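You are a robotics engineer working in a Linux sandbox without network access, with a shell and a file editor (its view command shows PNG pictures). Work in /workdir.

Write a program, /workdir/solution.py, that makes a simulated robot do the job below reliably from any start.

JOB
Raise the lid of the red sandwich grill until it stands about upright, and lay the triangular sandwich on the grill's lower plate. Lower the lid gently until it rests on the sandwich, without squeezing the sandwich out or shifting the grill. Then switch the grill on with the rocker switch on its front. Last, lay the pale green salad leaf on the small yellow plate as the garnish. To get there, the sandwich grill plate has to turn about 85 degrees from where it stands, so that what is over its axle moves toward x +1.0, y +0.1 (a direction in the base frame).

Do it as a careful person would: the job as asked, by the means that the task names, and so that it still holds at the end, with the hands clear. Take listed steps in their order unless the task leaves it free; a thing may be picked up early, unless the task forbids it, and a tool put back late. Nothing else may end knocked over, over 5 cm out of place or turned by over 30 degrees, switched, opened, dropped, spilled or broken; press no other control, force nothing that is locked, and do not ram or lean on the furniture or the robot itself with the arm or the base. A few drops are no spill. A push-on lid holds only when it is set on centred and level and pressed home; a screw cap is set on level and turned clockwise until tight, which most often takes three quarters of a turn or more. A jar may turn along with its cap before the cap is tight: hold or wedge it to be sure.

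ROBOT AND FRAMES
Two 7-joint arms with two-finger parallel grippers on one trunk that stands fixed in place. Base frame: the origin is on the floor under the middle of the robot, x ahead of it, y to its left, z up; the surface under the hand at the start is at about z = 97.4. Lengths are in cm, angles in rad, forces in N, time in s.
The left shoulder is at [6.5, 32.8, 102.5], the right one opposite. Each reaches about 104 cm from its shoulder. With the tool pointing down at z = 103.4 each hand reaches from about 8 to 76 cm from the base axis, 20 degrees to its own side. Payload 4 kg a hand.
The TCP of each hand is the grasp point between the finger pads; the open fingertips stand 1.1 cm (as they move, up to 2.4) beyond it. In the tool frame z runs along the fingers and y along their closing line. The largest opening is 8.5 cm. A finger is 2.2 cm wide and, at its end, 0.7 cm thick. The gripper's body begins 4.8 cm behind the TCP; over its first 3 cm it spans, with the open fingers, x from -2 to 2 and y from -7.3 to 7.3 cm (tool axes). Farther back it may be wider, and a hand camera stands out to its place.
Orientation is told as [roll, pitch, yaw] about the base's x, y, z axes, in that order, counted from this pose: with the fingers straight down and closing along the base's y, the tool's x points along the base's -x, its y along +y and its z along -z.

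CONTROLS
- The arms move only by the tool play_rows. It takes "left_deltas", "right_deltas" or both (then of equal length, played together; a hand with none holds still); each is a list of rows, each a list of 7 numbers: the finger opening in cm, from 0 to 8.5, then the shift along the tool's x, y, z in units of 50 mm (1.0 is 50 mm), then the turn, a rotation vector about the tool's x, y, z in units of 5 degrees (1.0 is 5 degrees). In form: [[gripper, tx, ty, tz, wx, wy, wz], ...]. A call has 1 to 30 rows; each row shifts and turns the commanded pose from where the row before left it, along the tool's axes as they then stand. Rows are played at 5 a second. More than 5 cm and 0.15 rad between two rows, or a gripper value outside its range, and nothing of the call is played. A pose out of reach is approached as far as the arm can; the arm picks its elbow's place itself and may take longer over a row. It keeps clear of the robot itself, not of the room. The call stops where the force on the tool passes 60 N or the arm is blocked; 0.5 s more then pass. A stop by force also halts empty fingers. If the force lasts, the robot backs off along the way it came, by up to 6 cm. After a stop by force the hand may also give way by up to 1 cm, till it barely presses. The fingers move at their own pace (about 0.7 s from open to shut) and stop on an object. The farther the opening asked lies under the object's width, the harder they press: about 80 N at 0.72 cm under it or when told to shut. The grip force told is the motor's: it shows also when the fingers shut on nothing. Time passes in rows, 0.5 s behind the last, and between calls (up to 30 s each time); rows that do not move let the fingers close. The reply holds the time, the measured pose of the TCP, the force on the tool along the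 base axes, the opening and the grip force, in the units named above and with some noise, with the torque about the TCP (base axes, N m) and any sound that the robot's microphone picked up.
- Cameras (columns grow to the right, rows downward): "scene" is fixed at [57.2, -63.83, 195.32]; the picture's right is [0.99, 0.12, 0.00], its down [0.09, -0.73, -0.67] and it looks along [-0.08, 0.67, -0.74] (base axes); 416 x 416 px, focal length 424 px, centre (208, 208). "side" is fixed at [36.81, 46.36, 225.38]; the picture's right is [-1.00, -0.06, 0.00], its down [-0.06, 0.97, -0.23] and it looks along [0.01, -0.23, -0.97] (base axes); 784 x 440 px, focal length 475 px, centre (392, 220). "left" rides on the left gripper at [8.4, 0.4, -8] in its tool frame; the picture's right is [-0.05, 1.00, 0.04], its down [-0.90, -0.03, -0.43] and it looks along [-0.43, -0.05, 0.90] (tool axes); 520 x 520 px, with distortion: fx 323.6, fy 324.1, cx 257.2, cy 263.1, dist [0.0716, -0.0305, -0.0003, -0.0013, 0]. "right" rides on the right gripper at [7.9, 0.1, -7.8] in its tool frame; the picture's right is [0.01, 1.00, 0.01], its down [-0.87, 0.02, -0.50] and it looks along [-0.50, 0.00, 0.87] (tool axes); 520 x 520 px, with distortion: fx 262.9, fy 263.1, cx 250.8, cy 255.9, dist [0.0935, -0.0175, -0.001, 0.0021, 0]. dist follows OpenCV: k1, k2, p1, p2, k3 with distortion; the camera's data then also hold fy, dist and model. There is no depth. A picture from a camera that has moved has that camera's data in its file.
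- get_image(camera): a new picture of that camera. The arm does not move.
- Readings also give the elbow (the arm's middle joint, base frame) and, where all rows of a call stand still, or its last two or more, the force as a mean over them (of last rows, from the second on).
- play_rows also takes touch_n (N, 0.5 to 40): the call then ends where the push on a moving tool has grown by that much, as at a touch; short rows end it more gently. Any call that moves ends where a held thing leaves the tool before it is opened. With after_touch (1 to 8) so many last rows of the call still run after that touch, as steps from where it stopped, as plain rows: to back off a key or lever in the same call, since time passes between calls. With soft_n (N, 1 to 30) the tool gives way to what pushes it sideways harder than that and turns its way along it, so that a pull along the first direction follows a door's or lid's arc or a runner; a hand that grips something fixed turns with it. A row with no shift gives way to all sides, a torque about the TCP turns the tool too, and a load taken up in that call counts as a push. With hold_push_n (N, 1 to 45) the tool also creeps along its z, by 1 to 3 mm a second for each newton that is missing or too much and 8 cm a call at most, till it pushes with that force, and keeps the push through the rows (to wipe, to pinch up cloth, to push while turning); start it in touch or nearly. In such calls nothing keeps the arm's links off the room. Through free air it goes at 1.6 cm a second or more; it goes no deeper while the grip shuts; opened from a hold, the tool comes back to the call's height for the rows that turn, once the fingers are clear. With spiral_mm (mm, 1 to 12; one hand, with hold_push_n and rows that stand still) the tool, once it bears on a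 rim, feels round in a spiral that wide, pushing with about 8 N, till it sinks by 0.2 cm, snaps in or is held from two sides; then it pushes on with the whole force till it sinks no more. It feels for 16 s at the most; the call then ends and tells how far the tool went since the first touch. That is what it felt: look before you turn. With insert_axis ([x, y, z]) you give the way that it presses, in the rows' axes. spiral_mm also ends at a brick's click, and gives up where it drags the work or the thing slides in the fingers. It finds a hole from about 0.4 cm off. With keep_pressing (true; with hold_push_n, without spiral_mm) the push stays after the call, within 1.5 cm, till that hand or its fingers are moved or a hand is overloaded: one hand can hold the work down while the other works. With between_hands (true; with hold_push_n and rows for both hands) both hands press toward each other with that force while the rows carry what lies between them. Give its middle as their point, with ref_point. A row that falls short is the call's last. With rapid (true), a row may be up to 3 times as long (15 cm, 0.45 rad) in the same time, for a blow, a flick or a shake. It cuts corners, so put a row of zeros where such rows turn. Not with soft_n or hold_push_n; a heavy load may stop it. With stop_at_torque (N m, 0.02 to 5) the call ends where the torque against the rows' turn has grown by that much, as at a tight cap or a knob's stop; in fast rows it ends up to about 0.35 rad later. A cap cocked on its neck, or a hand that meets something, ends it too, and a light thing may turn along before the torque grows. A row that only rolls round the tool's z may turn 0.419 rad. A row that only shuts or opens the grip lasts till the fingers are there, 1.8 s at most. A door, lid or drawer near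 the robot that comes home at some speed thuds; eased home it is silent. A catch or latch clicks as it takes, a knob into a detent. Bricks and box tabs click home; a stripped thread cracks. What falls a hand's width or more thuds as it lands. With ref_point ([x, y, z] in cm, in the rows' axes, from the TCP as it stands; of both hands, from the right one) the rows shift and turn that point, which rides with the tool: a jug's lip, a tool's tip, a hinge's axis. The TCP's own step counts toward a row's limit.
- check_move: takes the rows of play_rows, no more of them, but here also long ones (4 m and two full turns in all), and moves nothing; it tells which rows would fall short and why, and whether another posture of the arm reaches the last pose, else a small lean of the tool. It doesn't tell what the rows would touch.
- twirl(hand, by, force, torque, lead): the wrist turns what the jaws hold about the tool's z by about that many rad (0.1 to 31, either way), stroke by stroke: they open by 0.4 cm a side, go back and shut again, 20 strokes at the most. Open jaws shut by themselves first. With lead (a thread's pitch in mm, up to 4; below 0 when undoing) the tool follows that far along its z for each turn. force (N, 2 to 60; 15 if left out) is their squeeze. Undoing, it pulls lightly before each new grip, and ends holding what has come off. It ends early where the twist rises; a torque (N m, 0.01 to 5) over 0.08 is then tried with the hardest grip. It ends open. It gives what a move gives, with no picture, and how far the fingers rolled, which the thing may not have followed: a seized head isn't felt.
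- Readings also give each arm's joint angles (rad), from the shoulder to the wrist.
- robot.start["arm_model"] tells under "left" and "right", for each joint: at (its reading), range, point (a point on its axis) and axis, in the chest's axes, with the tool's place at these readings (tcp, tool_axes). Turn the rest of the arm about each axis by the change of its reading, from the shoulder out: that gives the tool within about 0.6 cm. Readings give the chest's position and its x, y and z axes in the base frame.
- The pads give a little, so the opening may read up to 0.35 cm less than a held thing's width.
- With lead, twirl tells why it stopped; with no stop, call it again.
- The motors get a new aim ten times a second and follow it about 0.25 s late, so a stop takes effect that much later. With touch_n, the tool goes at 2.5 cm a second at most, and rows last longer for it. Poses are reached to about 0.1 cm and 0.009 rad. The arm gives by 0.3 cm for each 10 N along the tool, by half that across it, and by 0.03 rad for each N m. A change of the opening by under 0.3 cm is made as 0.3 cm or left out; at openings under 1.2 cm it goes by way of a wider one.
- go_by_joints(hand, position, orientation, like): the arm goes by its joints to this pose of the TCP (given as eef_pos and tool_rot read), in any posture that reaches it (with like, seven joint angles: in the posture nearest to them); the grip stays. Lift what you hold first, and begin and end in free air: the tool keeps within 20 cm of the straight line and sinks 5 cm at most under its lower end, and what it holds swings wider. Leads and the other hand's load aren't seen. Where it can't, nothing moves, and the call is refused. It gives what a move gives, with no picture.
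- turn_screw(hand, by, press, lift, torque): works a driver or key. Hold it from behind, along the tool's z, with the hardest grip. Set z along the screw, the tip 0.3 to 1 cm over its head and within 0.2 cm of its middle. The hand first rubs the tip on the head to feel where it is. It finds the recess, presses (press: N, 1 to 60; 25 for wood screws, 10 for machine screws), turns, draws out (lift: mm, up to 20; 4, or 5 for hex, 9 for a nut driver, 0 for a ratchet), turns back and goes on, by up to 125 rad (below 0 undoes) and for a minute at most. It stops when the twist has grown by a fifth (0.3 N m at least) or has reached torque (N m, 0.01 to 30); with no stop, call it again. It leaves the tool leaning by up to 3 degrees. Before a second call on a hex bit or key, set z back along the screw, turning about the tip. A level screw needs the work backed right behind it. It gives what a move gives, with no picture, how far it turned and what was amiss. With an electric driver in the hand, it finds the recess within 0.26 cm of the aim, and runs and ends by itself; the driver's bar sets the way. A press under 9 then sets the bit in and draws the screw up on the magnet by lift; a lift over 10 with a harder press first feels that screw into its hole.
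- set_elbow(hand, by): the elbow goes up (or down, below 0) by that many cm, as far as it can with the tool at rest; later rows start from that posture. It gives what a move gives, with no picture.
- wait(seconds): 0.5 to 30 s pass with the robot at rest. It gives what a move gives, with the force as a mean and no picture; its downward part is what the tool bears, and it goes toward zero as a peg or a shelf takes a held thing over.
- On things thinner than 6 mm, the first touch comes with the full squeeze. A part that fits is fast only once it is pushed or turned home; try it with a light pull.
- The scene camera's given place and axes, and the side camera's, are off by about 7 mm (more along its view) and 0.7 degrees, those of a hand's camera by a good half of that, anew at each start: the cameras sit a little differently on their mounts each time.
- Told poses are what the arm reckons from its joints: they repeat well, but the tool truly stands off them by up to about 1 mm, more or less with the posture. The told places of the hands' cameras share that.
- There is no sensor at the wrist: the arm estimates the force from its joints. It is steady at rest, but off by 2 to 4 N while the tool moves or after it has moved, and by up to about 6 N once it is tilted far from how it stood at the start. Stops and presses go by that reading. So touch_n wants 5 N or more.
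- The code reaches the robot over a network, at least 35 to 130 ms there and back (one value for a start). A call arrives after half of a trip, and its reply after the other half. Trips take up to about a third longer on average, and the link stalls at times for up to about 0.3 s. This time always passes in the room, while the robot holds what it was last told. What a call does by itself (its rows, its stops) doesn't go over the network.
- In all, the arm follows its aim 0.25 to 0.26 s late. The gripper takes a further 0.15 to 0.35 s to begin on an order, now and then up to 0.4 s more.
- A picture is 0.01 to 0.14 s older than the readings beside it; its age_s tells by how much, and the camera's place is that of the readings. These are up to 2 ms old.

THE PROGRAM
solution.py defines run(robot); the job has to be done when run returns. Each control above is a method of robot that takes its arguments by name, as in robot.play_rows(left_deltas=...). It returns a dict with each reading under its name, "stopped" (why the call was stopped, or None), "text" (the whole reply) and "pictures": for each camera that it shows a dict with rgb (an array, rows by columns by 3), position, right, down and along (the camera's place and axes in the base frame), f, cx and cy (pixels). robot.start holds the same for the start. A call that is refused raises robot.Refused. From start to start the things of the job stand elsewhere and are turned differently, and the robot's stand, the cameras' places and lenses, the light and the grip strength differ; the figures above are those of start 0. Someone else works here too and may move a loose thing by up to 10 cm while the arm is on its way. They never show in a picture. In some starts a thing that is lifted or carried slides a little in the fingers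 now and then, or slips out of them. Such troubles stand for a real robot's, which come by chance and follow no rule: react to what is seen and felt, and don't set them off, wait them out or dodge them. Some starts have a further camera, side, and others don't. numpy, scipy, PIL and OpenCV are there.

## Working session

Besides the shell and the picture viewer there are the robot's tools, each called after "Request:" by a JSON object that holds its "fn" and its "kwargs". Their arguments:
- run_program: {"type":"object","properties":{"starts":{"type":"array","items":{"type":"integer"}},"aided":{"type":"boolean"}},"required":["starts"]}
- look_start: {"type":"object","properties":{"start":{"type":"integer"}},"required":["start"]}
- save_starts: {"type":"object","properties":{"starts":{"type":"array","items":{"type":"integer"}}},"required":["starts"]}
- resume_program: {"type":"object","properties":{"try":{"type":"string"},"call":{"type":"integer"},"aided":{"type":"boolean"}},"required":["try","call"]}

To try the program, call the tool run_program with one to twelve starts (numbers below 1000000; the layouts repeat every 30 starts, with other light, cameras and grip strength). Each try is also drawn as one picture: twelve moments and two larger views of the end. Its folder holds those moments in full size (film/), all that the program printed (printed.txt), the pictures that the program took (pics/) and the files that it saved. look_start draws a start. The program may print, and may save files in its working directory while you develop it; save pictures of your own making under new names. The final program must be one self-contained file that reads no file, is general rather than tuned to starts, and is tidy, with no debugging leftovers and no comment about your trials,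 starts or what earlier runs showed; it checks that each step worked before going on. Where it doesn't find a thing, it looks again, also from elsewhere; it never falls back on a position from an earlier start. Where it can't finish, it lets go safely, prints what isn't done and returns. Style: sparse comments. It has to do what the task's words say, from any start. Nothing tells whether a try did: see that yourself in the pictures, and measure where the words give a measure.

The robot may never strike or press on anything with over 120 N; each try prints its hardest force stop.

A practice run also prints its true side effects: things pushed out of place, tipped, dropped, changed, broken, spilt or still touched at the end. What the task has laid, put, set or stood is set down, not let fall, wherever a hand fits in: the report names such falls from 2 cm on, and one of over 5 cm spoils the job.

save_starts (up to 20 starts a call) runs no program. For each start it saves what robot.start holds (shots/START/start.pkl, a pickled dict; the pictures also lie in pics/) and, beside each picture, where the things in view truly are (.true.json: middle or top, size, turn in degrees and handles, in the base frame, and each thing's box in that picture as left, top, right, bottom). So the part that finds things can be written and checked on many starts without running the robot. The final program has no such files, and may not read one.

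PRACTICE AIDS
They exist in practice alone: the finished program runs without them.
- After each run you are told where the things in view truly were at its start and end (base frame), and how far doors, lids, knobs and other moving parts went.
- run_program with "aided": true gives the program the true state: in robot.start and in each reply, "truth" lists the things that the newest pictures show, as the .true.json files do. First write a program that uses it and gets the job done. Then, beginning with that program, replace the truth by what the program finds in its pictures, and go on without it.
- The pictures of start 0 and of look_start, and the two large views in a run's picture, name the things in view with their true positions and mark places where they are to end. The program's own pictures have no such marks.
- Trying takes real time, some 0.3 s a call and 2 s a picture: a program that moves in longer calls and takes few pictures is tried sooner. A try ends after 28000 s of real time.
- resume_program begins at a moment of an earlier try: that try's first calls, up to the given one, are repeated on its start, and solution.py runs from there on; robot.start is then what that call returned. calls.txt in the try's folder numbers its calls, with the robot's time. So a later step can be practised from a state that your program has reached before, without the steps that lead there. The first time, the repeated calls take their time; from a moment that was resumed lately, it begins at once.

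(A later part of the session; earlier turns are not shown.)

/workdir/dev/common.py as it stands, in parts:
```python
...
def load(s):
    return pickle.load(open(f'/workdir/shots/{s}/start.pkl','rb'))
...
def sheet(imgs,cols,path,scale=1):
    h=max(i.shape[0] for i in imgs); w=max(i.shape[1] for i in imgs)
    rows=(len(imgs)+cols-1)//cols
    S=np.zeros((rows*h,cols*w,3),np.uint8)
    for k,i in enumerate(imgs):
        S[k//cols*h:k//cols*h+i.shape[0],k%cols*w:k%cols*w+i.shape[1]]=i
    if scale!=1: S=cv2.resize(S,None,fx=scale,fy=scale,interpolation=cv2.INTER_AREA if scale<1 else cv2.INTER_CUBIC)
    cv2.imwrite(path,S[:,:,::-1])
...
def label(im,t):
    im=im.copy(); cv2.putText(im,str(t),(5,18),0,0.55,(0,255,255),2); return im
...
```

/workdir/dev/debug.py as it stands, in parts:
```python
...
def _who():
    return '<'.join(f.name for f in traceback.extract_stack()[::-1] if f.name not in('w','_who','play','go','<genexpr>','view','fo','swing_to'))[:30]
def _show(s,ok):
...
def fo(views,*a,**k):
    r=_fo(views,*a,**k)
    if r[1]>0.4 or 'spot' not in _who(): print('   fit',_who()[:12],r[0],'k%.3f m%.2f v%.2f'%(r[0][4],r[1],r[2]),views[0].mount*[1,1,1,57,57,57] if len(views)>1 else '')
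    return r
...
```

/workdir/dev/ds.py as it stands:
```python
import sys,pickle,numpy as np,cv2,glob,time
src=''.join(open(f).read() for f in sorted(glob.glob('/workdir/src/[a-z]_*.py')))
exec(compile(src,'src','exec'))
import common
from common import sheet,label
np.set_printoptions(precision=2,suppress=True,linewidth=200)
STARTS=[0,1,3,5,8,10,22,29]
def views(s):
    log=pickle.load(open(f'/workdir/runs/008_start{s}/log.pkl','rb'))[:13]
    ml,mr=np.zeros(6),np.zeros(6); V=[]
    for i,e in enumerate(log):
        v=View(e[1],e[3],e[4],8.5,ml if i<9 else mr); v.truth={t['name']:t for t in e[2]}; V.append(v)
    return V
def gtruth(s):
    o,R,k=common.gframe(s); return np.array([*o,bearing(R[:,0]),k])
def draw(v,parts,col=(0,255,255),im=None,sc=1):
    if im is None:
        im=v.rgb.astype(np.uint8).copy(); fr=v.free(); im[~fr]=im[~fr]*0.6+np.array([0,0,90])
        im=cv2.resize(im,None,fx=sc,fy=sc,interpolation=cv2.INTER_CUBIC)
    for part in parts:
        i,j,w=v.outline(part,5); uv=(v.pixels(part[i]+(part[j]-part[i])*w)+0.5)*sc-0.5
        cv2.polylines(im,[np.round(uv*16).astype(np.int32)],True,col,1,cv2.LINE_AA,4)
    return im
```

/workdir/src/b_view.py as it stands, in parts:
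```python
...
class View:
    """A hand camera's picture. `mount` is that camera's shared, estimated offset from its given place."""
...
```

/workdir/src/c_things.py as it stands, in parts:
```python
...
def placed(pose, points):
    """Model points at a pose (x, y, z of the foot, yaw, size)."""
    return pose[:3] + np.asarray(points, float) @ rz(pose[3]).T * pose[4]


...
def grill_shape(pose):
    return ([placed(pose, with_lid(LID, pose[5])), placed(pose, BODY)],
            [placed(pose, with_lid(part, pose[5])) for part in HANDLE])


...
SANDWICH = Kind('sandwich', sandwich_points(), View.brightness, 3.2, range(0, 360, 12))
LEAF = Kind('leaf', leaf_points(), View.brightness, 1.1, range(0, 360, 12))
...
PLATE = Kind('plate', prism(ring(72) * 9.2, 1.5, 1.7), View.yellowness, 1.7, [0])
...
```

Request:
{"fn": "run_program", "kwargs": {"starts": [0,3], "aided": true}}

```text
start 0: the program ran to its end; ended at 211 s after 116 calls; force stops 0; side effects: none; picture: runs/010_start0/film.png
truly, at the start (base frame, cm): sandwich grill plate middle [69.9, 21.1, 107.4], turned to -0.0 degrees (shut 0.0, open 100.0); sandwich middle [37.3, 52.9, 99.8], turned 25.0 degrees; sandwich grill switch middle [58.9, 8.3, 100.4], turned to -7.0 degrees (shut -7.0, open 7.0); endive leaf middle [43.3, 7.8, 98.2], turned -133.0 degrees; used plate middle [47.8, -14.9, 98.5], turned -123.0 degrees; rice cup middle [50.2, -32.4, 102.0], turned -136.0 degrees; toaster oven temperature dial middle [56.3, 54.0, 118.0], turned to 0.0 degrees (shut 0.0, open 270.0); toaster oven timer dial middle [56.3, 54.0, 107.4], turned to 0.0 degrees (shut 0.0, open 270.0); rice cooker heat dial middle [61.8, -20.4, 103.0], turned to 210.0 degrees (shut 210.0, open 0.0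); can cupboard drawer middle [52.8, 37.2, 82.0], slid to 0.0 (shut 0.0, open 43.6); popping corn cup middle [68.8, -43.3, 102.0], turned -52.0 degrees; sandwich grill middle [72.4, 21.3, 101.0], turned -85.0 degrees; rice cooker lid middle [75.7, -19.2, 120.4], turned -85.0 degrees; rice cooker middle [75.7, -19.2, 107.6], turned -85.0 degrees
truly, at the end (base frame, cm): sandwich grill plate middle [70.8, 21.1, 110.6], turned to 12.8 degrees (shut 0.0, open 100.0); sandwich middle [70.0, 19.8, 105.7]; sandwich grill switch middle [58.9, 8.3, 100.4], turned to 7.0 degrees (shut -7.0, open 7.0); endive leaf middle [48.0, -15.0, 99.0], turned -133.0 degrees; used plate middle [47.8, -14.9, 98.5], turned -123.0 degrees; rice cup middle [50.2, -32.4, 102.0], turned -136.0 degrees; toaster oven temperature dial middle [56.3, 54.0, 118.0], turned to 0.0 degrees (shut 0.0, open 270.0); toaster oven timer dial middle [56.3, 54.0, 107.4], turned to 0.0 degrees (shut 0.0, open 270.0); rice cooker heat dial middle [61.8, -20.4, 103.0], turned to 210.0 degrees (shut 210.0, open 0.0); toaster oven door middle [55.7, 77.6, 112.8], turned to -0.0 degrees (shut 0.0, open 88.0); popping corn cup middle [68.8, -43.3, 102.0], turned -52.0 degrees; rice cooker lid middle [75.7, -19.2, 120.4], turned -85.0 degrees; bread roll middle [42.8, 83.7, 100.3], turned -125.0 degrees; rice cooker middle [75.7, -19.2, 107.6], turned -85.0 degrees
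truly, parts that move: sandwich grill plate turns from 0 (shut) to 100 (open) degrees: -0 at the start, -0 to 100 on the way, 12.8 at the end; sandwich grill switch turns from -7 (shut) to 7 (open) degrees: -7 at the start, -7 to 7 on the way, 7 at the end; toaster oven temperature dial turns from 0 (shut) to 270 (open) degrees: 0 at the start, 0 to 0 on the way, 0 at the end; toaster oven timer dial turns from 0 (shut) to 270 (open) degrees: 0 at the start, 0 to 0 on the way, 0 at the end; rice cooker heat dial turns from 210 (shut) to 0 (open) degrees: 210 at the start, 210 to 210 on the way, 210 at the end; can cupboard drawer slides from 0 (shut) to 436 (open) mm: 0 at the start, 0 to 0 on the way, 0 at the end; toaster oven door turns from 0 (shut) to 88 (open) degrees: -0 at the start, -0 to -0 on the way, -0 at the end
 -2.8] q [ 0.6 -0.3  0.   1.8  0.2  1.  -0.2]
  VIEW 21 look_down<find<garnish<run<run
   fit spot<detect< [ 52.72  -9.9   97.48 227.93   0.98] k0.985 m0.48 v1.00 
   fit spot<detect< [ 52.91 -10.1   97.48 406.14   0.99] k0.993 m0.47 v1.00 
   fit spot<detect< [ 54.84 -14.15  97.48   5.94   0.99] k0.992 m0.48 v1.00 
   fit spot<detect< [ 54.74 -13.4   97.48 192.35   0.98] k0.984 m0.47 v1.00 
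   fit spot<detect< [ 53.13 -34.17  97.48 235.52   1.  ] k1.004 m0.47 v0.83 
   fit spot<detect< [ 41.39 -15.83  97.48 190.23   1.  ] k0.998 m0.41 v1.00 
   fit spot<detect< [ 41.59 -17.01  97.48 375.76   0.98] k0.978 m0.40 v1.00 
   fit spot<detect< [ 48.35 -15.13  98.22 227.02   0.98] k0.983 m1.00 v1.00 
   fit spot<detect< [ 48.32 -15.12  98.22 407.32   0.98] k0.982 m0.84 v1.00 
* detect leaf [ 48.35 -15.13  98.22 227.02   0.98]
* garnish None
 211 r _show<travel<reach<run<run<<mo  [ 37.98 -30.04 121.96] e [-0.02 -0.04 -0.04] w8.51/0.1 F [ 1.8  0.9 -0.7] q [ 0.4 -0.3  0.2  1.6  0.2  1.4 -0.4]

start 3: the program ran to its end; ended at 264 s after 136 calls; force stops 0; side effects: none; picture: runs/010_start3/film.png
truly, at the start (base frame, cm): sandwich grill plate middle [60.8, 19.5, 95.2], turned to -0.0 degrees (shut 0.0, open 100.0); sandwich middle [33.0, 13.1, 88.5], turned -109.0 degrees; sandwich grill switch middle [51.0, 8.1, 89.0], turned to -7.0 degrees (shut -7.0, open 7.0); endive leaf middle [36.4, 2.4, 87.0], turned -81.0 degrees; used plate middle [39.8, -14.1, 87.4], turned -98.0 degrees; toaster oven temperature dial middle [48.5, 48.6, 104.6], turned to 0.0 degrees (shut 0.0, open 270.0); rice cup middle [43.9, -35.4, 90.4], turned -63.0 degrees; toaster oven timer dial middle [48.5, 48.6, 95.2], turned to 0.0 degrees (shut 0.0, open 270.0); rice cooker heat dial middle [53.8, -17.3, 91.3], turned to 210.0 degrees (shut 210.0, open 0.0); popping corn cup middle [58.8, -41.0, 90.4], turned -142.0 degrees; rice cooker lid middle [66.1, -16.1, 106.7], turned -85.0 degrees; sandwich grill middle [63.0, 19.7, 89.6], turned -85.0 degrees; rice cooker middle [66.1, -16.1, 95.4], turned -85.0 degrees; popcorn bowl middle [60.1, -55.7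, 90.3], turned -116.0 degrees; toaster oven door middle [47.9, 69.5, 100.0], turned to -0.0 degrees (shut 0.0, open 88.0); can cupboard drawer middle [45.6, 33.8, 72.7], slid to 0.0 (shut 0.0, open 38.6)
truly, at the end (base frame, cm): sandwich grill plate middle [61.5, 19.6, 97.8], turned to 11.5 degrees (shut 0.0, open 100.0); sandwich middle [59.3, 20.2, 93.8]; sandwich grill switch middle [51.0, 8.2, 89.0], turned to 7.0 degrees (shut -7.0, open 7.0); endive leaf middle [39.7, -14.5, 87.8], turned -139.0 degrees; used plate middle [39.8, -14.1, 87.4], turned -98.0 degrees; toaster oven temperature dial middle [48.5, 48.6, 104.6], turned to 0.0 degrees (shut 0.0, open 270.0); toaster oven timer dial middle [48.5, 48.6, 95.2], turned to 0.0 degrees (shut 0.0, open 270.0); rice cup middle [43.9, -35.4, 90.4], turned -63.0 degrees; toaster oven door middle [47.9, 69.5, 100.0], turned to -0.0 degrees (shut 0.0, open 88.0); rice cooker lid middle [66.1, -16.1, 106.7], turned -85.0 degrees; rice cooker heat dial middle [53.8, -17.3, 91.3], turned to 210.0 degrees (shut 210.0, open 0.0); popping corn cup middle [58.8, -41.0, 90.4], turned -142.0 degrees; rice cooker middle [66.1, -16.1, 95.4], turned -85.0 degrees; bread roll middle [38.0, 74.9, 88.9], turned -49.0 degrees
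truly, parts that move: sandwich grill plate turns from 0 (shut) to 100 (open) degrees: -0 at the start, -0 to 100 on the way, 11.5 at the end; sandwich grill switch turns from -7 (shut) to 7 (open) degrees: -7 at the start, -7 to 7 on the way, 7 at the end; toaster oven temperature dial turns from 0 (shut) to 270 (open) degrees: 0 at the start, 0 to 0 on the way, 0 at the end; toaster oven timer dial turns from 0 (shut) to 270 (open) degrees: 0 at the start, 0 to 0 on the way, 0 at the end; rice cooker heat dial turns from 210 (shut) to 0 (open) degrees: 210 at the start, 210 to 210 on the way, 210 at the end; toaster oven door turns from 0 (shut) to 88 (open) degrees: -0 at the start, -0 to -0 on the way, -0 at the end; can cupboard drawer slides from 0 (shut) to 386 (open) mm: 0 at the start, 0 to 0 on the way, 0 at the end; pan cupboard drawer slides from 0 (shut) to 386 (open) mm: 0 at the start, 0 to 0 on the way, 0 at the end
d<garnish<run<run
   fit spot<detect< [43.64 -8.96 86.3  54.8   0.9 ] k0.905 m0.48 v1.00 
   fit spot<detect< [ 42.92  -8.48  86.3  242.95   0.9 ] k0.900 m0.44 v1.00 
   fit spot<detect< [ 37.8   -8.07  86.3  289.84   0.88] k0.883 m0.45 v1.00 
   fit spot<detect< [ 38.47  -7.91  86.3  464.4    0.89] k0.893 m0.44 v1.00 
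   fit spot<detect< [ 46.   -12.18  86.3   17.46   0.9 ] k0.903 m0.48 v1.00 
   fit spot<detect< [ 45.55 -11.17  86.3  208.28   0.91] k0.906 m0.46 v1.00 
   fit spot<detect< [ 45.81 -16.59  86.3  336.55   0.9 ] k0.902 m0.47 v1.00 
   fit spot<detect< [ 45.81 -16.64  86.3  517.33   0.89] k0.895 m0.48 v1.00 
   fit spot<detect< [ 39.93 -14.72  86.99  41.58   0.91] k0.906 m0.77 v1.00 
   fit spot<detect< [ 39.9  -14.66  86.99 221.69   0.91] k0.911 m0.97 v1.00 
* detect leaf [ 39.9  -14.66  86.99 221.69   0.91]
* garnish None
 263 r _show<travel<reach<run<run<<mo  [ 38.03 -29.97 122.09] e [0.03 0.03 0.09] w8.51/0.0 F [-0.7  1.5 -2.4] q [ 1.2 -0.4  0.6  1.6  0.5  1.5 -0.8]
```

```bash
cd /workdir; sed -i "s/'view','fo','swing_to'))\[:30\]/'view','fo','swing_to','_show','run','<module>','reach','settle'))[:26]/; s/if r\[1\]>0.4 or/if r[1]>0.6 or/" dev/debug.py; grep -v 'm0.[45]. v' runs/010_start3/printed.txt | sed -E 's/_show<//; s/ +/ /g; s/\[ /[/g; s/ \]/]/g; s/<run.*<mo//' | cut -c1-235 | awk 'NR>18' | sed -E 's/ ([lr]) ([a-z_]+)<([a-z_<]{0,12})[^ ]*/ \1 \2<\3/' | head -150
```

```text
 fit spot<detect< [33.01 13.2 86.3 251.19 0.87] k0.873 m1.00 v1.00 
* detect sandwich [33.01 13.2 86.3 251.19 0.87]
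 fit spot<detect< [36.08 2.55 86.3 279.44 0.92] k0.924 m1.00 v1.00 
 fit spot<detect< [36.13 2.56 86.3 459.35 0.92] k0.924 m0.78 v1.00 
 fit spot<detect< [36.1 2.55 86.3 279.51 0.92] k0.925 m1.00 v1.00 
 fit spot<detect< [36.27 2.59 86.3 459.29 0.92] k0.917 m0.76 v1.00 
* detect leaf [36.08 2.55 86.3 279.44 0.92]
* find_grill None
* choose_hold Hold(along=0, skew=0, low=35, high=90)
 40 l grip<take_bar<rai [32.11 19.72 107.97] e [0.03 0. 0.03] w4.84/0.2 F [-1.6 1.8 1.5] q [0.3 -0.5 -0.1 2.2 -0.1 0.8 1.]
 42 l travel<reach<take_b [42.72 17.78 98.75] e [-0.01 -0.02 -0.01] w4.84/0.1 F [-1.2 1.1 2.] q [-0.1 0.1 -0.8 2.2 0.9 0.6 0.]
 43 l settle<take_bar<rai [45.58 18.13 94.62] e [-0. 0.07 -0.04] w4.84/0.0 F [-1.9 0.8 2.4] q [0.1 0.2 -0.7 2.3 1.2 0.6 -0.2]
 45 l grip<take_bar<rai [45.61 18.13 94.66] e [0.03 0.07 -0.] w2.05/17.8 F [-2. 0.7 2.3] q [0.1 0.2 -0.7 2.3 1.2 0.6 -0.2]
* take_bar True
 47 l swing<raise_lid<ru [45.88 18.15 97.78] e [-0.03 0.06 -0.13] w2.05/17.7 F [-4.3 0.6 -3.6] q [0. 0.2 -0.7 2.2 1.1 0.6 -0.1] lid6.1
 48 l swing<raise_lid<ru [46.41 18.22 100.95] e [-0.13 0.08 -0.17] w2.05/18.0 F [-5.7 0.1 -2.9] q [-0. 0.1 -0.7 2.1 0.9 0.6 0.1] lid12.4
 49 l swing<raise_lid<ru [47.34 18.28 104.17] e [-0.17 0.05 -0.08] w2.05/18.7 F [-7.3 1.2 -2.2] q [-0. 0. -0.7 2.1 0.8 0.7 0.3] lid19.0
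 50 l swing<raise_lid<ru [48.6 18.38 107.16] e [-0.21 0.03 -0.11] w2.05/18.4 F [-8.3 2.2 -1.5] q [-0.1 0. -0.7 2. 0.8 0.7 0.4] lid25.5
 52 l swing<raise_lid<ru [50.29 18.55 110.15] e [-0.16 0.06 0.02] w2.05/19.1 F [-7.8 1.7 -1.3] q [-0.1 0. -0.7 1.9 0.7 0.7 0.5] lid32.4
 53 l swing<raise_lid<ru [52.26 18.77 112.84] e [-0.18 0.1 0.05] w2.05/19.4 F [-6.6 4. -0.2] q [-0.1 0. -0.7 1.9 0.7 0.8 0.5] lid39.1
 54 l swing<raise_lid<ru [54.6 19. 115.22] e [-0.15 0.12 0.05] w2.05/19.0 F [-5.8 2.7 1.4] q [-0.1 0. -0.6 1.8 0.7 0.8 0.5] lid45.9
 55 l swing<raise_lid<ru [57.24 19.25 117.28] e [-0.08 0.14 0.03] w2.05/18.8 F [-6.7 4.5 1.4] q [-0.1 0.1 -0.6 1.8 0.8 0.7 0.5] lid52.9
 56 l swing<raise_lid<ru [60.15 19.48 119.] e [0.02 0.12 0.] w2.05/19.0 F [-6.1 5.4 -0.5] q [-0.1 0.1 -0.6 1.8 1. 0.7 0.3] lid59.8
 58 l swing<raise_lid<ru [63.17 19.75 120.27] e [0.02 0.12 -0.08] w2.05/18.6 F [-4.7 7.3 -0.3] q [-0. 0.1 -0.6 1.8 1.3 0.6 0.1] lid66.7
 60 l swing<raise_lid<ru [66.35 20.02 121.21] e [0.03 0.1 -0.09] w2.05/17.6 F [-3.8 5.6 1.] q [0. 0.2 -0.5 1.8 1.7 0.6 -0.2] lid73.7
 61 l swing<raise_lid<ru [69.58 20.3 121.7] e [-0. 0.09 -0.18] w2.05/18.2 F [-3.9 5.9 -0.7] q [0. 0.3 -0.5 1.8 2. 0.7 -0.6] lid80.7
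 62 l swing<raise_lid<ru [72.96 20.6 121.74] e [0.06 0.09 -0.3] w2.05/18.4 F [-4.2 5.8 -1.4] q [0. 0.4 -0.5 1.8 2.3 0.8 -0.8] lid88.0
 64 l swing<raise_lid<ru [76.2 20.92 121.47] e [-0.02 0.11 -0.36] w2.09/17.9 F [-3.8 6.6 -2.8] q [0. 0.5 -0.5 1.8 2.4 0.8 -0.8] lid94.9
 65 l swing<raise_lid<ru [79.33 21.19 120.74] e [-0.14 0.09 -0.46] w2.09/18.7 F [-7.4 7.9 -2.3] q [-0. 0.5 -0.5 1.7 2.5 0.9 -0.8] lid100.0 gr[63.1,19.7,89.7](-85.0,1)
* swing 98.89889210013024
 67 l grip<leave_bar<ra [79.26 21.16 120.81] e [-0.21 0.06 -0.39] w4.25/0.0 F [-2. 4.3 5.8] q [-0. 0.5 -0.5 1.7 2.5 0.9 -0.8] gr[63.0,19.7,89.6](-85.0,0)
 69 l leave_bar<raise_lid<ru [73.58 20.67 121.35] e [0.08 0.11 0.12] w4.25/0.0 F [-2.4 4.5 2.3] q [0. 0.4 -0.5 1.9 2.4 1. -0.9]
 71 l grip<leave_bar<ra [73.47 20.55 121.26] e [-0.03 -0.01 0.03] w8.51/0.1 F [-2.4 4.6 3.] q [0. 0.4 -0.5 1.9 2.4 1. -0.9]
 74 l travel<reach<look<l [34.99 15.28 111.96] e [-0.06 0.08 -0.03] w8.51/0.1 F [-0.8 2.5 2.9] q [0.6 -0.4 -0.4 2.3 0.8 0.7 0.4]
 VIEW 5 look<look_at_grill<check_grill
 fit refit_grill< [63.24 19.66 86.3 5.09 0.88 98.75] k0.883 m0.75 v0.88 
* raise_lid None
 78 l travel<reach<look_d [24.18 14.56 108.47] e [0. -0.02 0.07] w8.51/0.0 F [-0.3 2.1 0.9] q [0.6 -0.5 -0.2 2.2 0. 0.9 -0.1]
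 VIEW 6 look_down<find<load_sandwich<r
 fit spot<detect< [32.93 13.02 86.3 251.23 0.87] k0.875 m0.92 v1.00 
* detect sandwich [32.93 13.02 86.3 251.23 0.87]
 79 l grip<pick<load_sa [24.22 14.57 108.5] e [0.04 -0.01 0.1] w8.51/0.1 F [-0.6 2.1 0.9] q [0.6 -0.5 -0.2 2.2 0. 0.9 -0.1]
* plan_grip sandwich (array([32.93, 13.02, 88.85]), 'tilt30 head71 tw251')
 85 l travel<reach<pick<l [32.96 12.95 94.43] e [0.03 -0.07 -0.02] w8.51/0.1 F [-0.6 1.4 -0.8] q [0.5 0.5 -0.7 1.8 0.7 1.4 -2.7]
 VIEW 7 pick<load_sandwich
 fit spot<detect< [33.08 13. 86.3 251.34 0.87] k0.867 m0.83 v1.00 
* detect sandwich [33.08 13. 86.3 251.34 0.87]
 86 l settle<pick<load_sa [33.11 13.04 94.5] e [0.03 0.04 0.05] w8.51/0.0 F [-2. 0.8 -0.9] q [0.5 0.5 -0.7 1.8 0.7 1.4 -2.7]
 88 l pick<load_sandwic [33.1 13.02 88.81] e [0.02 0.02 -0.04] w8.51/0.1 F [-0.8 -0.2 -0.2] q [0.5 0.6 -0.7 1.9 0.7 1.3 -2.8]
 89 l grip<pick<load_sa [33.05 13.01 88.97] e [-0.03 0.01 0.12] w5.76/3.8 F [-1.1 -0.1 1.3] q [0.5 0.6 -0.7 1.9 0.7 1.3 -2.8] sw[31.9,13.6,88.5](None,None)
 91 l pick<load_sandwic [33.13 13.07 94.57] e [0.05 0.07 0.12] w5.76/3.6 F [0. 1.5 -2.3] q [0.5 0.5 -0.7 1.8 0.7 1.4 -2.7] sw[32.0,13.6,93.8](None,None)
 VIEW 8 holds<pick<load_sandwich<run<r
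* holds sandwich True
 94 l travel<carry<load_s [60.34 19.53 96.85] e [-0.05 0.14 -0.06] w5.76/3.6 F [-0.4 2.2 -1.1] q [0.2 0.7 -0.7 1.4 1. 1.4 -2.] sw[59.4,20.3,96.0](None,None)
 96 l load_sandwich<run<run<<m [60.41 19.45 94.55] e [0.02 0.06 0.14] w5.76/4.0 F [-0.5 1.2 2.5] q [0.2 0.7 -0.6 1.4 1. 1.3 -2.] sw[59.5,20.3,94.0](None,None)
 97 l grip<load_sandwic [60.37 19.44 94.36] e [-0.02 0.05 -0.05] w8.51/0.1 F [0. 1. 0.8] q [0.2 0.7 -0.6 1.4 1. 1.3 -2.] sw[59.4,20.2,94.0](None,None)
 98 l load_sandwich<run<run<<m [58.76 17.04 99.47] e [-0.03 0.06 0.06] w8.51/0.1 F [-1.5 -1.1 -1.7] q [0.2 0.7 -0.7 1.3 0.9 1.5 -2.]
 105 l travel<reach<look<l [35.11 15.24 112.02] e [0.06 0.04 0.03] w8.51/0.1 F [-1.1 2.6 3.3] q [0.2 -0.4 -0.6 2.3 0.6 0.6 0.7]
 VIEW 9 look<look_at_grill<check_grill
 fit refit_grill< [63.21 19.65 86.3 5.04 0.88 98.96] k0.883 m0.72 v0.88 
 fit spot<detect< [60.74 19.49 91.86 235.9 0.88] k0.884 m1.00 v1.00 
 fit spot<detect< [60.8 19.52 91.86 236.02 0.88] k0.884 m1.00 v1.00 
* detect sandwich [60.8 19.52 91.86 236.02 0.88]
* load_sandwich None
* choose_hold Hold(along=0, skew=0, low=35, high=90)
 107 l grip<take_bar<low [35.11 15.2 112.01] e [0.06 -0. 0.02] w4.84/0.0 F [-1.1 2.6 3.] q [0.2 -0.4 -0.6 2.3 0.6 0.6 0.7]
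 111 l travel<reach<take_b [74.86 20.69 120.87] e [-0.04 0. 0.15] w4.84/0.1 F [-2.7 1.5 6.9] q [-2. -1. -1.5 1.8 0.4 -0.6 0.2]
 112 l settle<take_bar<low [79.97 20.97 120.64] e [0.09 -0.16 -0.08] w4.84/0.1 F [-3.6 3.8 4.3] q [-2.1 -1. -1.6 1.7 0.4 -0.5 0.1]
 114 l grip<take_bar<low [79.92 21.06 120.92] e [0.04 -0.07 0.2] w2.05/18.6 F [-2.4 2.6 7.7] q [-2.1 -1. -1.6 1.7 0.4 -0.5 0.1]
* take_bar True
 115 l swing<let_down<low [76.38 20.75 121.49] e [0.11 -0.06 0.18] w2.05/19.1 F [1.5 2.8 6.5] q [-2. -1. -1.5 1.8 0.5 -0.5 0.1] lid93.1
 116 l swing<let_down<low [73.27 20.43 121.65] e [0.15 -0.1 0.13] w2.05/18.7 F [0.1 3.6 7.7] q [-1.9 -0.9 -1.5 1.8 0.6 -0.5 0.1] lid87.0
 118 l swing<let_down<low [69.99 20.15 121.59] e [0.02 -0.09 0.16] w2.05/18.0 F [-1.3 2.2 9.] q [-1.8 -0.7 -1.6 1.8 0.8 -0.3 0.1] lid80.7
 120 l swing<let_down<low [66.89 19.9 121.26] e [0.05 -0.06 0.24] w2.05/18.6 F [-1.7 2.3 8.9] q [-1.7 -0.4 -1.7 1.8 1. -0. 0.2] lid74.6
 121 l swing<let_down<low [63.81 19.62 120.41] e [0.03 -0.07 0.15] w2.05/18.4 F [-2.6 1.5 7.7] q [-1.8 -0.2 -2.1 1.8 0.9 0.3 0.4] lid67.9
 122 l swing<let_down<low [60.81 19.36 119.06] e [-0.01 -0.06 -0.07] w2.05/17.8 F [-2.4 1.1 2.9] q [-1.9 -0.1 -2.2 1.8 0.8 0.5 0.5] lid60.8
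 124 l swing<let_down<low [58.1 19.13 117.46] e [0.05 -0.04 -0.11] w2.05/18.1 F [0.3 1.1 0.1] q [-1.8 -0.1 -2.2 1.8 0.7 0.6 0.6] lid54.3
 125 l swing<let_down<low [55.54 18.89 115.52] e [0.02 -0.06 -0.14] w2.05/17.9 F [0.4 -0.3 -0.5] q [-1.8 -0.1 -2.3 1.8 0.6 0.6 0.7] lid47.7
* swing 47.82837331665942
 126 l let_down<lower_lid<ru [55.67 18.89 115.61] e [-0.21 -0.09 0.3] w2.05/17.3 F [-7.8 1.6 7.8] q [-1.8 -0.1 -2.3 1.8 0.6 0.6 0.7] lid48.0
 129 l let_down<lower_lid<ru [50.7 18.53 108.74] e [-0.01 0.01 -0.11] w5.48/1.4 F [-4.7 0.7 -0.1] q [-1.7 -0. -2.2 1.9 0.6 0.6 0.6] lid27.4
 135 l let_down<lower_lid<ru [47.54 18.31 100.33] e [0.01 0.08 -0.01] w5.43/0.1 F [-2.5 1.7 1.5] q [-1.8 -0.1 -2.3 2.1 0.6 0.4 0.5] lid11.5 sw[59.3,20.2,93.8](None,None)
 136 l let_down<lower_lid<ru [46.53 18.12 100.71] e [0.01 -0.02 -0.05] w5.43/0.1 F [-1.2 2.3 2.1] q [-1.7 -0.1 -2.2 2.1 0.7 0.5 0.4]
 137 l grip<leave_bar<le [46.54 18.12 100.7] e [0.02 -0.02 -0.06] w5.43/0.1 F [-1.3 2.3 2.1] q [-1.7 -0.1 -2.2 2.1 0.6 0.5 0.4]
 138 l leave_bar<let_down<low [42.88 17.83 105.53] e [0.02 0.02 0.03] w5.43/0.0 F [-2.1 2. 0.4] q [-1.5 0.1 -2.3 2.1 0.8 0.8 0.3]
 139 l grip<leave_bar<le [42.89 17.84 105.51] e [0.03 0.03 0.01] w8.51/0.1 F [-2. 2.1 0.5] q [-1.5 0.1 -2.3 2.1 0.8 0.8 0.3]
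 141 l travel<reach<look<l [34.5 15.04 110.65] e [0.02 -0.01 0.01] w8.51/0.1 F [-0.7 2.6 3.2] q [-1.5 0.4 -2.7 2.2 1. 1. 0.2]
 VIEW 10 look<look_at_grill<check_grill
 fit refit_grill< [63.17 19.66 86.3 5.04 0.88 11.56] k0.883 m0.96 v0.58 
* lower_lid None
 146 l travel<reach<change [32.08 50.03 123.04] e [0.08 0.03 0.04] w8.51/0.0 F [-1.4 0. 0.3] q [-2. 0.6 -2.3 1.5 0.6 1.7 -0.3]
 153 r travel<reach<look<l [33.86 15.16 108.45] e [0.12 0.14 0.08] w8.51/0.1 F [0. 1.6 -1.3] q [-1.5 -1.8 -0.1 1.5 -1.5 1.9 -1.5]
 VIEW 11 look<look_at_grill<check_grill
 fit refit_grill< [63.7 19.63 86.3 5.59 0.88 12.45] k0.883 m0.84 v0.53 
 161 r travel<reach<look<l [39.58 15.07 108.96] e [0.02 -0. 0.09] w8.51/0.1 F [0.2 2.2 -2.2] q [-1.5 -1.4 -0.7 1.6 -1.7 1.8 1.8]
 VIEW 12 look<look_at_grill<change_hand
 164 r travel<reach<look<l SHORT [34.78 4.73 105.7] e [0. 0. 0.] w8.51/0.0 F [0.4 0.3 -0.5] q [-1.5 -1.6 -0.4 2.1 -1.6 2. 1.] right hand out of reach, approached as far as the arm can: row 11 (row 11: the arm would meet the robot'
 167 r travel<unwind<reach [37.86 -30.16 122.02] e [-0.14 -0.16 0.02] w8.51/0.1 F [-0.6 1.7 -1.] q [-1.7 -0.7 -0.6 1.6 -0.8 1.8 0.7]
 JOINTS 172 r unwind<reach<look<l [37.99 -30.01 122.03] e [0. 0. 0.] w8.51/0.0 F [-0.6 1.4 -1.4] q [0. -0.3 -0.1 1.6 0. 1.4 -0.3]
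 175 r travel<reach<look<l [32.93 0.74 104.51] e [-0.08 0.02 0.04] w8.51/0.2 F [-0.1 1.9 -1.5] q [-0.5 -0.5 -1.4 2.2 0.2 0.3 -0.9]
 VIEW 13 look<look_at_grill<change_hand
 fit change_hands [63.13 19.65 86.27 5.31 0.88 11.73] k0.883 m0.93 v0.45 [0.27 0.08 0.04 -0.14 0.21 0.26]
 fit spot<detect< [40.03 -13.97 86.3 -0.13 0.92] k0.917 m1.00 v0.40 
* detect plate None
 fit spot<detect< [36.28 2.37 86.3 279.57 0.93] k0.927 m1.00 v1.00 
 fit spot<detect< [36.23 2.36 86.3 459.43 0.92] k0.922 m0.81 v1.00 
* detect leaf [36.28 2.37 86.3 279.57 0.93]
* plan_press (array([49.33, 7.44, 89.71]), 'tilt55 head51 tw171')
 178 r grip<switch_on<ru [32.97 0.71 104.52] e [-0.04 -0.01 0.05] w0.0/46.0 F [0.2 1.2 -2.4] q [-0.5 -0.5 -1.4 2.2 0.2 0.3 -0.9]
 181 r travel<reach<switch [44.34 7.03 91.32] e [-0.01 0.08 0.11] w0.0/45.8 F [0.2 0.8 -1.8] q [-2. -0.6 -2.5 2.3 0.6 -0.8 -1.6]
 182 r switch_ondul [48.14 7.45 89.78] e [0.01 0.13 0.07] w0.0/46.1 F [-0.8 1.1 -1.7] q [-2.1 -0.7 -2.6 2.2 0.7 -0.8 -1.7]
 183 r settle<switch_on<ru [48.12 7.29 89.69] e [-0.01 -0.03 -0.02] w0.0/46.1 F [0. 0.7 -2.4] q [-2.1 -0.7 -2.6 2.2 0.7 -0.8 -1.6]
 VIEW 14 switch_ondule><_ru
* lamp_glow 47.0
 184 r switch_ondul [48.68 7.32 89.56] e [-0.35 -0.09 -0.15] w0.0/45.8 F [-4.8 -2.4 -1.7] q [-2.1 -0.7 -2.6 2.2 0.7 -0.8 -1.6] heard: click
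 185 r switch_ondul [48.14 7.29 89.66] e [0.01 -0.03 -0.05] w0.0/45.8 F [-1.1 0.9 -3.1] q [-2.1 -0.7 -2.6 2.2 0.6 -0.8 -1.6]
 VIEW 15 switch_ondule><_ru
* lamp_glow 201.0
 186 r switch_ondul [44.24 6.9 91.14] e [-0.11 -0.05 -0.07] w0.0/46.0 F [0. 0.4 -1.9] q [-2. -0.6 -2.5 2.3 0.6 -0.8 -1.6]
* switch_on None
 191 r travel<reach<garnis [35.45 1.19 104.01] e [0.02 0. 0.05] w0.0/45.5 F [0. 0.7 -2.3] q [-1.8 -0.2 -2.7 1.7 0.1 1. -0.7]
 192 r grip<garnish [35.51 1.16 104.] e [0.08 -0.03 0.04] w8.51/0.0 F [0. 0.4 -2.6] q [-1.8 -0.2 -2.7 1.7 0.1 1. -0.7]
 196 r travel<unwind<fresh [37.95 -29.93 121.87] e [-0.05 0.07 -0.13] w8.51/0.2 F [-0.6 1.1 -1.6] q [-1.9 0.4 -2.5 1.6 0.5 1.5 -0.7]
 JOINTS 203 r unwind<freshen<garn [38. -29.98 122.] e [0. 0. 0.] w8.51/0.1 F [0. 0.8 0.3] q [-0.2 -0.3 -0.2 1.6 -0. 1.4 -0.2]
 206 r travel<reach<look_d [32.21 -13.71 107.68] e [-0.11 -0.03 -0.04] w8.51/0.0 F [0.5 1.5 -1.2] q [0.1 -0.4 -0.4 2.2 -0.2 0.8 0.2]
 VIEW 16 look_down<find<garnish<run<run
 fit spot<detect< [39.82 -14.03 86.3 -0.03 0.92] k0.920 m1.00 v1.00 
* detect plate [39.82 -14.03 86.3 -0.03 0.92]
 208 r travel<reach<look_d [28.55 -1.46 107.97] e [0.01 0.01 0.13] w8.51/0.0 F [-0.4 0.4 -1.] q [0.2 -0.2 -0.7 2. -0.1 0.7 0.]
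 VIEW 17 look_down<find<garnish<run<run
 fit spot<detect< [36.13 2.43 86.3 279.62 0.93] k0.927 m1.00 v1.00 
 fit spot<detect< [36.1 2.43 86.3 459.64 0.92] k0.924 m0.85 v1.00 
* detect leaf [36.13 2.43 86.3 279.62 0.93]
 210 r grip<pick<garnish [28.57 -1.51 107.97] e [0.03 -0.04 0.13] w6.31/0.1 F [-0.4 0.6 -1.] q [0.2 -0.2 -0.7 2. -0.1 0.7 0.]
* plan_grip leaf (array([36.13, 2.43, 89.17]), 'tilt20 head10 tw190')
 212 r travel<reach<pick<g [35.31 2.3 91.35] e [0.01 0.01 -0.14] w6.31/0.1 F [0. 0.9 -1.4] q [0.6 0.5 -0.7 1.9 0.8 0.8 -1.6]
 VIEW 18 pick<garnishdule><
 fit spot<detect< [36.22 2.32 86.3 279.64 0.91] k0.913 m0.93 v1.00 
 fit spot<detect< [36.28 2.33 86.3 459.57 0.91] k0.911 m0.65 v1.00 
* detect leaf None
 216 r travel<reach<look_d [28.39 -1.49 107.89] e [-0.02 -0.07 0.05] w6.31/0.1 F [1.6 2.6 -2.] q [0.2 -0.2 -0.7 2. -0.1 0.7 0.]
 VIEW 19 look_down<find<pick<garnish<ru
 fit spot<detect< [36.12 2.43 86.3 279.64 0.93] k0.927 m1.00 v1.00 
 fit spot<detect< [36.08 2.42 86.3 459.55 0.92] k0.924 m0.85 v1.00 
* detect leaf [36.12 2.43 86.3 279.64 0.93]
 219 r travel<reach<pick<g [35.35 2.27 91.49] e [0.05 -0.02 -0.] w6.31/0.1 F [0.1 2. -0.3] q [0.6 0.5 -0.7 1.9 0.8 0.8 -1.6]
 220 r settle<pick<garnish [35.25 2.31 91.49] e [-0.04 0.02 -0.] w6.31/0.1 F [0.1 2. -0.5] q [0.6 0.5 -0.7 1.9 0.8 0.8 -1.6]
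 222 r pick<garnish [36.03 2.4 89.16] e [-0.09 -0.03 -0.01] w6.31/0.2 F [1.1 1.8 -1.] q [0.6 0.5 -0.6 1.9 0.9 0.8 -1.6]
 223 r grip<pick<garnish SHORT [36.07 2.41 89.18] e [0. 0. 0.] w3.56/1.4 F [0.5 1.5 -1.4] q [0.6 0.5 -0.6 1.9 0.9 0.8 -1.6] stopped in row 1 (right hand): the held thing left the tool; the commanded pose is now the measured one 
 224 r grip<pick<garnish [36.08 2.41 89.13] e [0.01 0. -0.05] w3.56/0.7 F [0.1 1.6 -1.2] q [0.6 0.5 -0.6 1.9 0.9 0.8 -1.6]
```

```bash
cd /workdir/dev; cat >> ds.py <<'E'
def runlog(run):
    L=pickle.load(open(glob.glob(f'/workdir/runs/{run}/log.pkl')[0],'rb'))
    for e in L: e['v']=View(e['pic'],e['p'],e['R'],e['w'],e['mount'])
    return L
def overlay(e,sc=1,nxt=None):
    v=e['v']; n=nxt or e; im=None
    if n['grill'] is not None: im=draw(v,grill_shape(n['grill'])[0],sc=sc)
    im=draw(v,[placed(n['things'][k.name],k.points) for k in (SANDWICH,LEAF,PLATE) if k.name in n['things']],(255,0,255),im,sc)
    return im
E
cat > ov.py <<'E'
from ds import *
# ov.py cols scale run:i,j,k ...
cols=int(sys.argv[1]); sc=float(sys.argv[2]); ims=[]
for a in sys.argv[3:]:
    r,ix=a.split(':'); L=runlog(r)
    I=[i for i,e in enumerate(L) if ix in e['who']] if not ix[:1].isdigit() else map(int,ix.split(','))
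    for i in I: ims.append(label(overlay(L[i],sc,L[min(i+1,len(L)-1)]),f"{r.split('start')[-1]} {i} {L[i]['who'][:14]}"))
sheet(ims,cols,'../pics/s.png')
E
python3 ov.py 4 0.9 010_start3:5,7,8,9,10,15,18,20 010_start0:5,7,8,14; python3 -c "
from common import *
m=load(0)['arm_model']['left']; print(m)"
```

```text
{'at': [1.90346, -0.5805, 1.16152, 1.62001, 0.53686, 1.74812, 2.43456], 'range': [[-3.05433, 3.05433], [-2.19911, 2.19911], [-3.05433, 3.05433], [0.03491, 2.53073], [-3.05433, 3.05433], [-2.04204, 2.04204], [-3.05433, 3.05433]], 'point': [[6.0, 33.0, -12.84], [6.51, 32.82, 0.0], [10.88, 43.52, 17.59], [14.25, 54.05, 35.5], [29.45, 40.35, 39.51], [37.37, 33.57, 41.38], [37.37, 33.56, 24.63]], 'axis': [[0.0, 0.0, -1.0], [0.9452, -0.3265, 0.0], [0.1791, 0.5184, 0.8362], [0.6266, 0.5951, -0.5032], [0.7488, -0.6388, 0.1768], [0.649, 0.7608, 0.0003], [0.0004, 0.0, -1.0]], 'slides': [False, False, False, False, False, False, False], 'tcp': [37.38, 33.56, 10.43], 'tool_axes': [[-1.0, -0.0007, -0.0004], [-0.0007, 1.0, 0.0], [0.0004, 0.0, -1.0]]}
```

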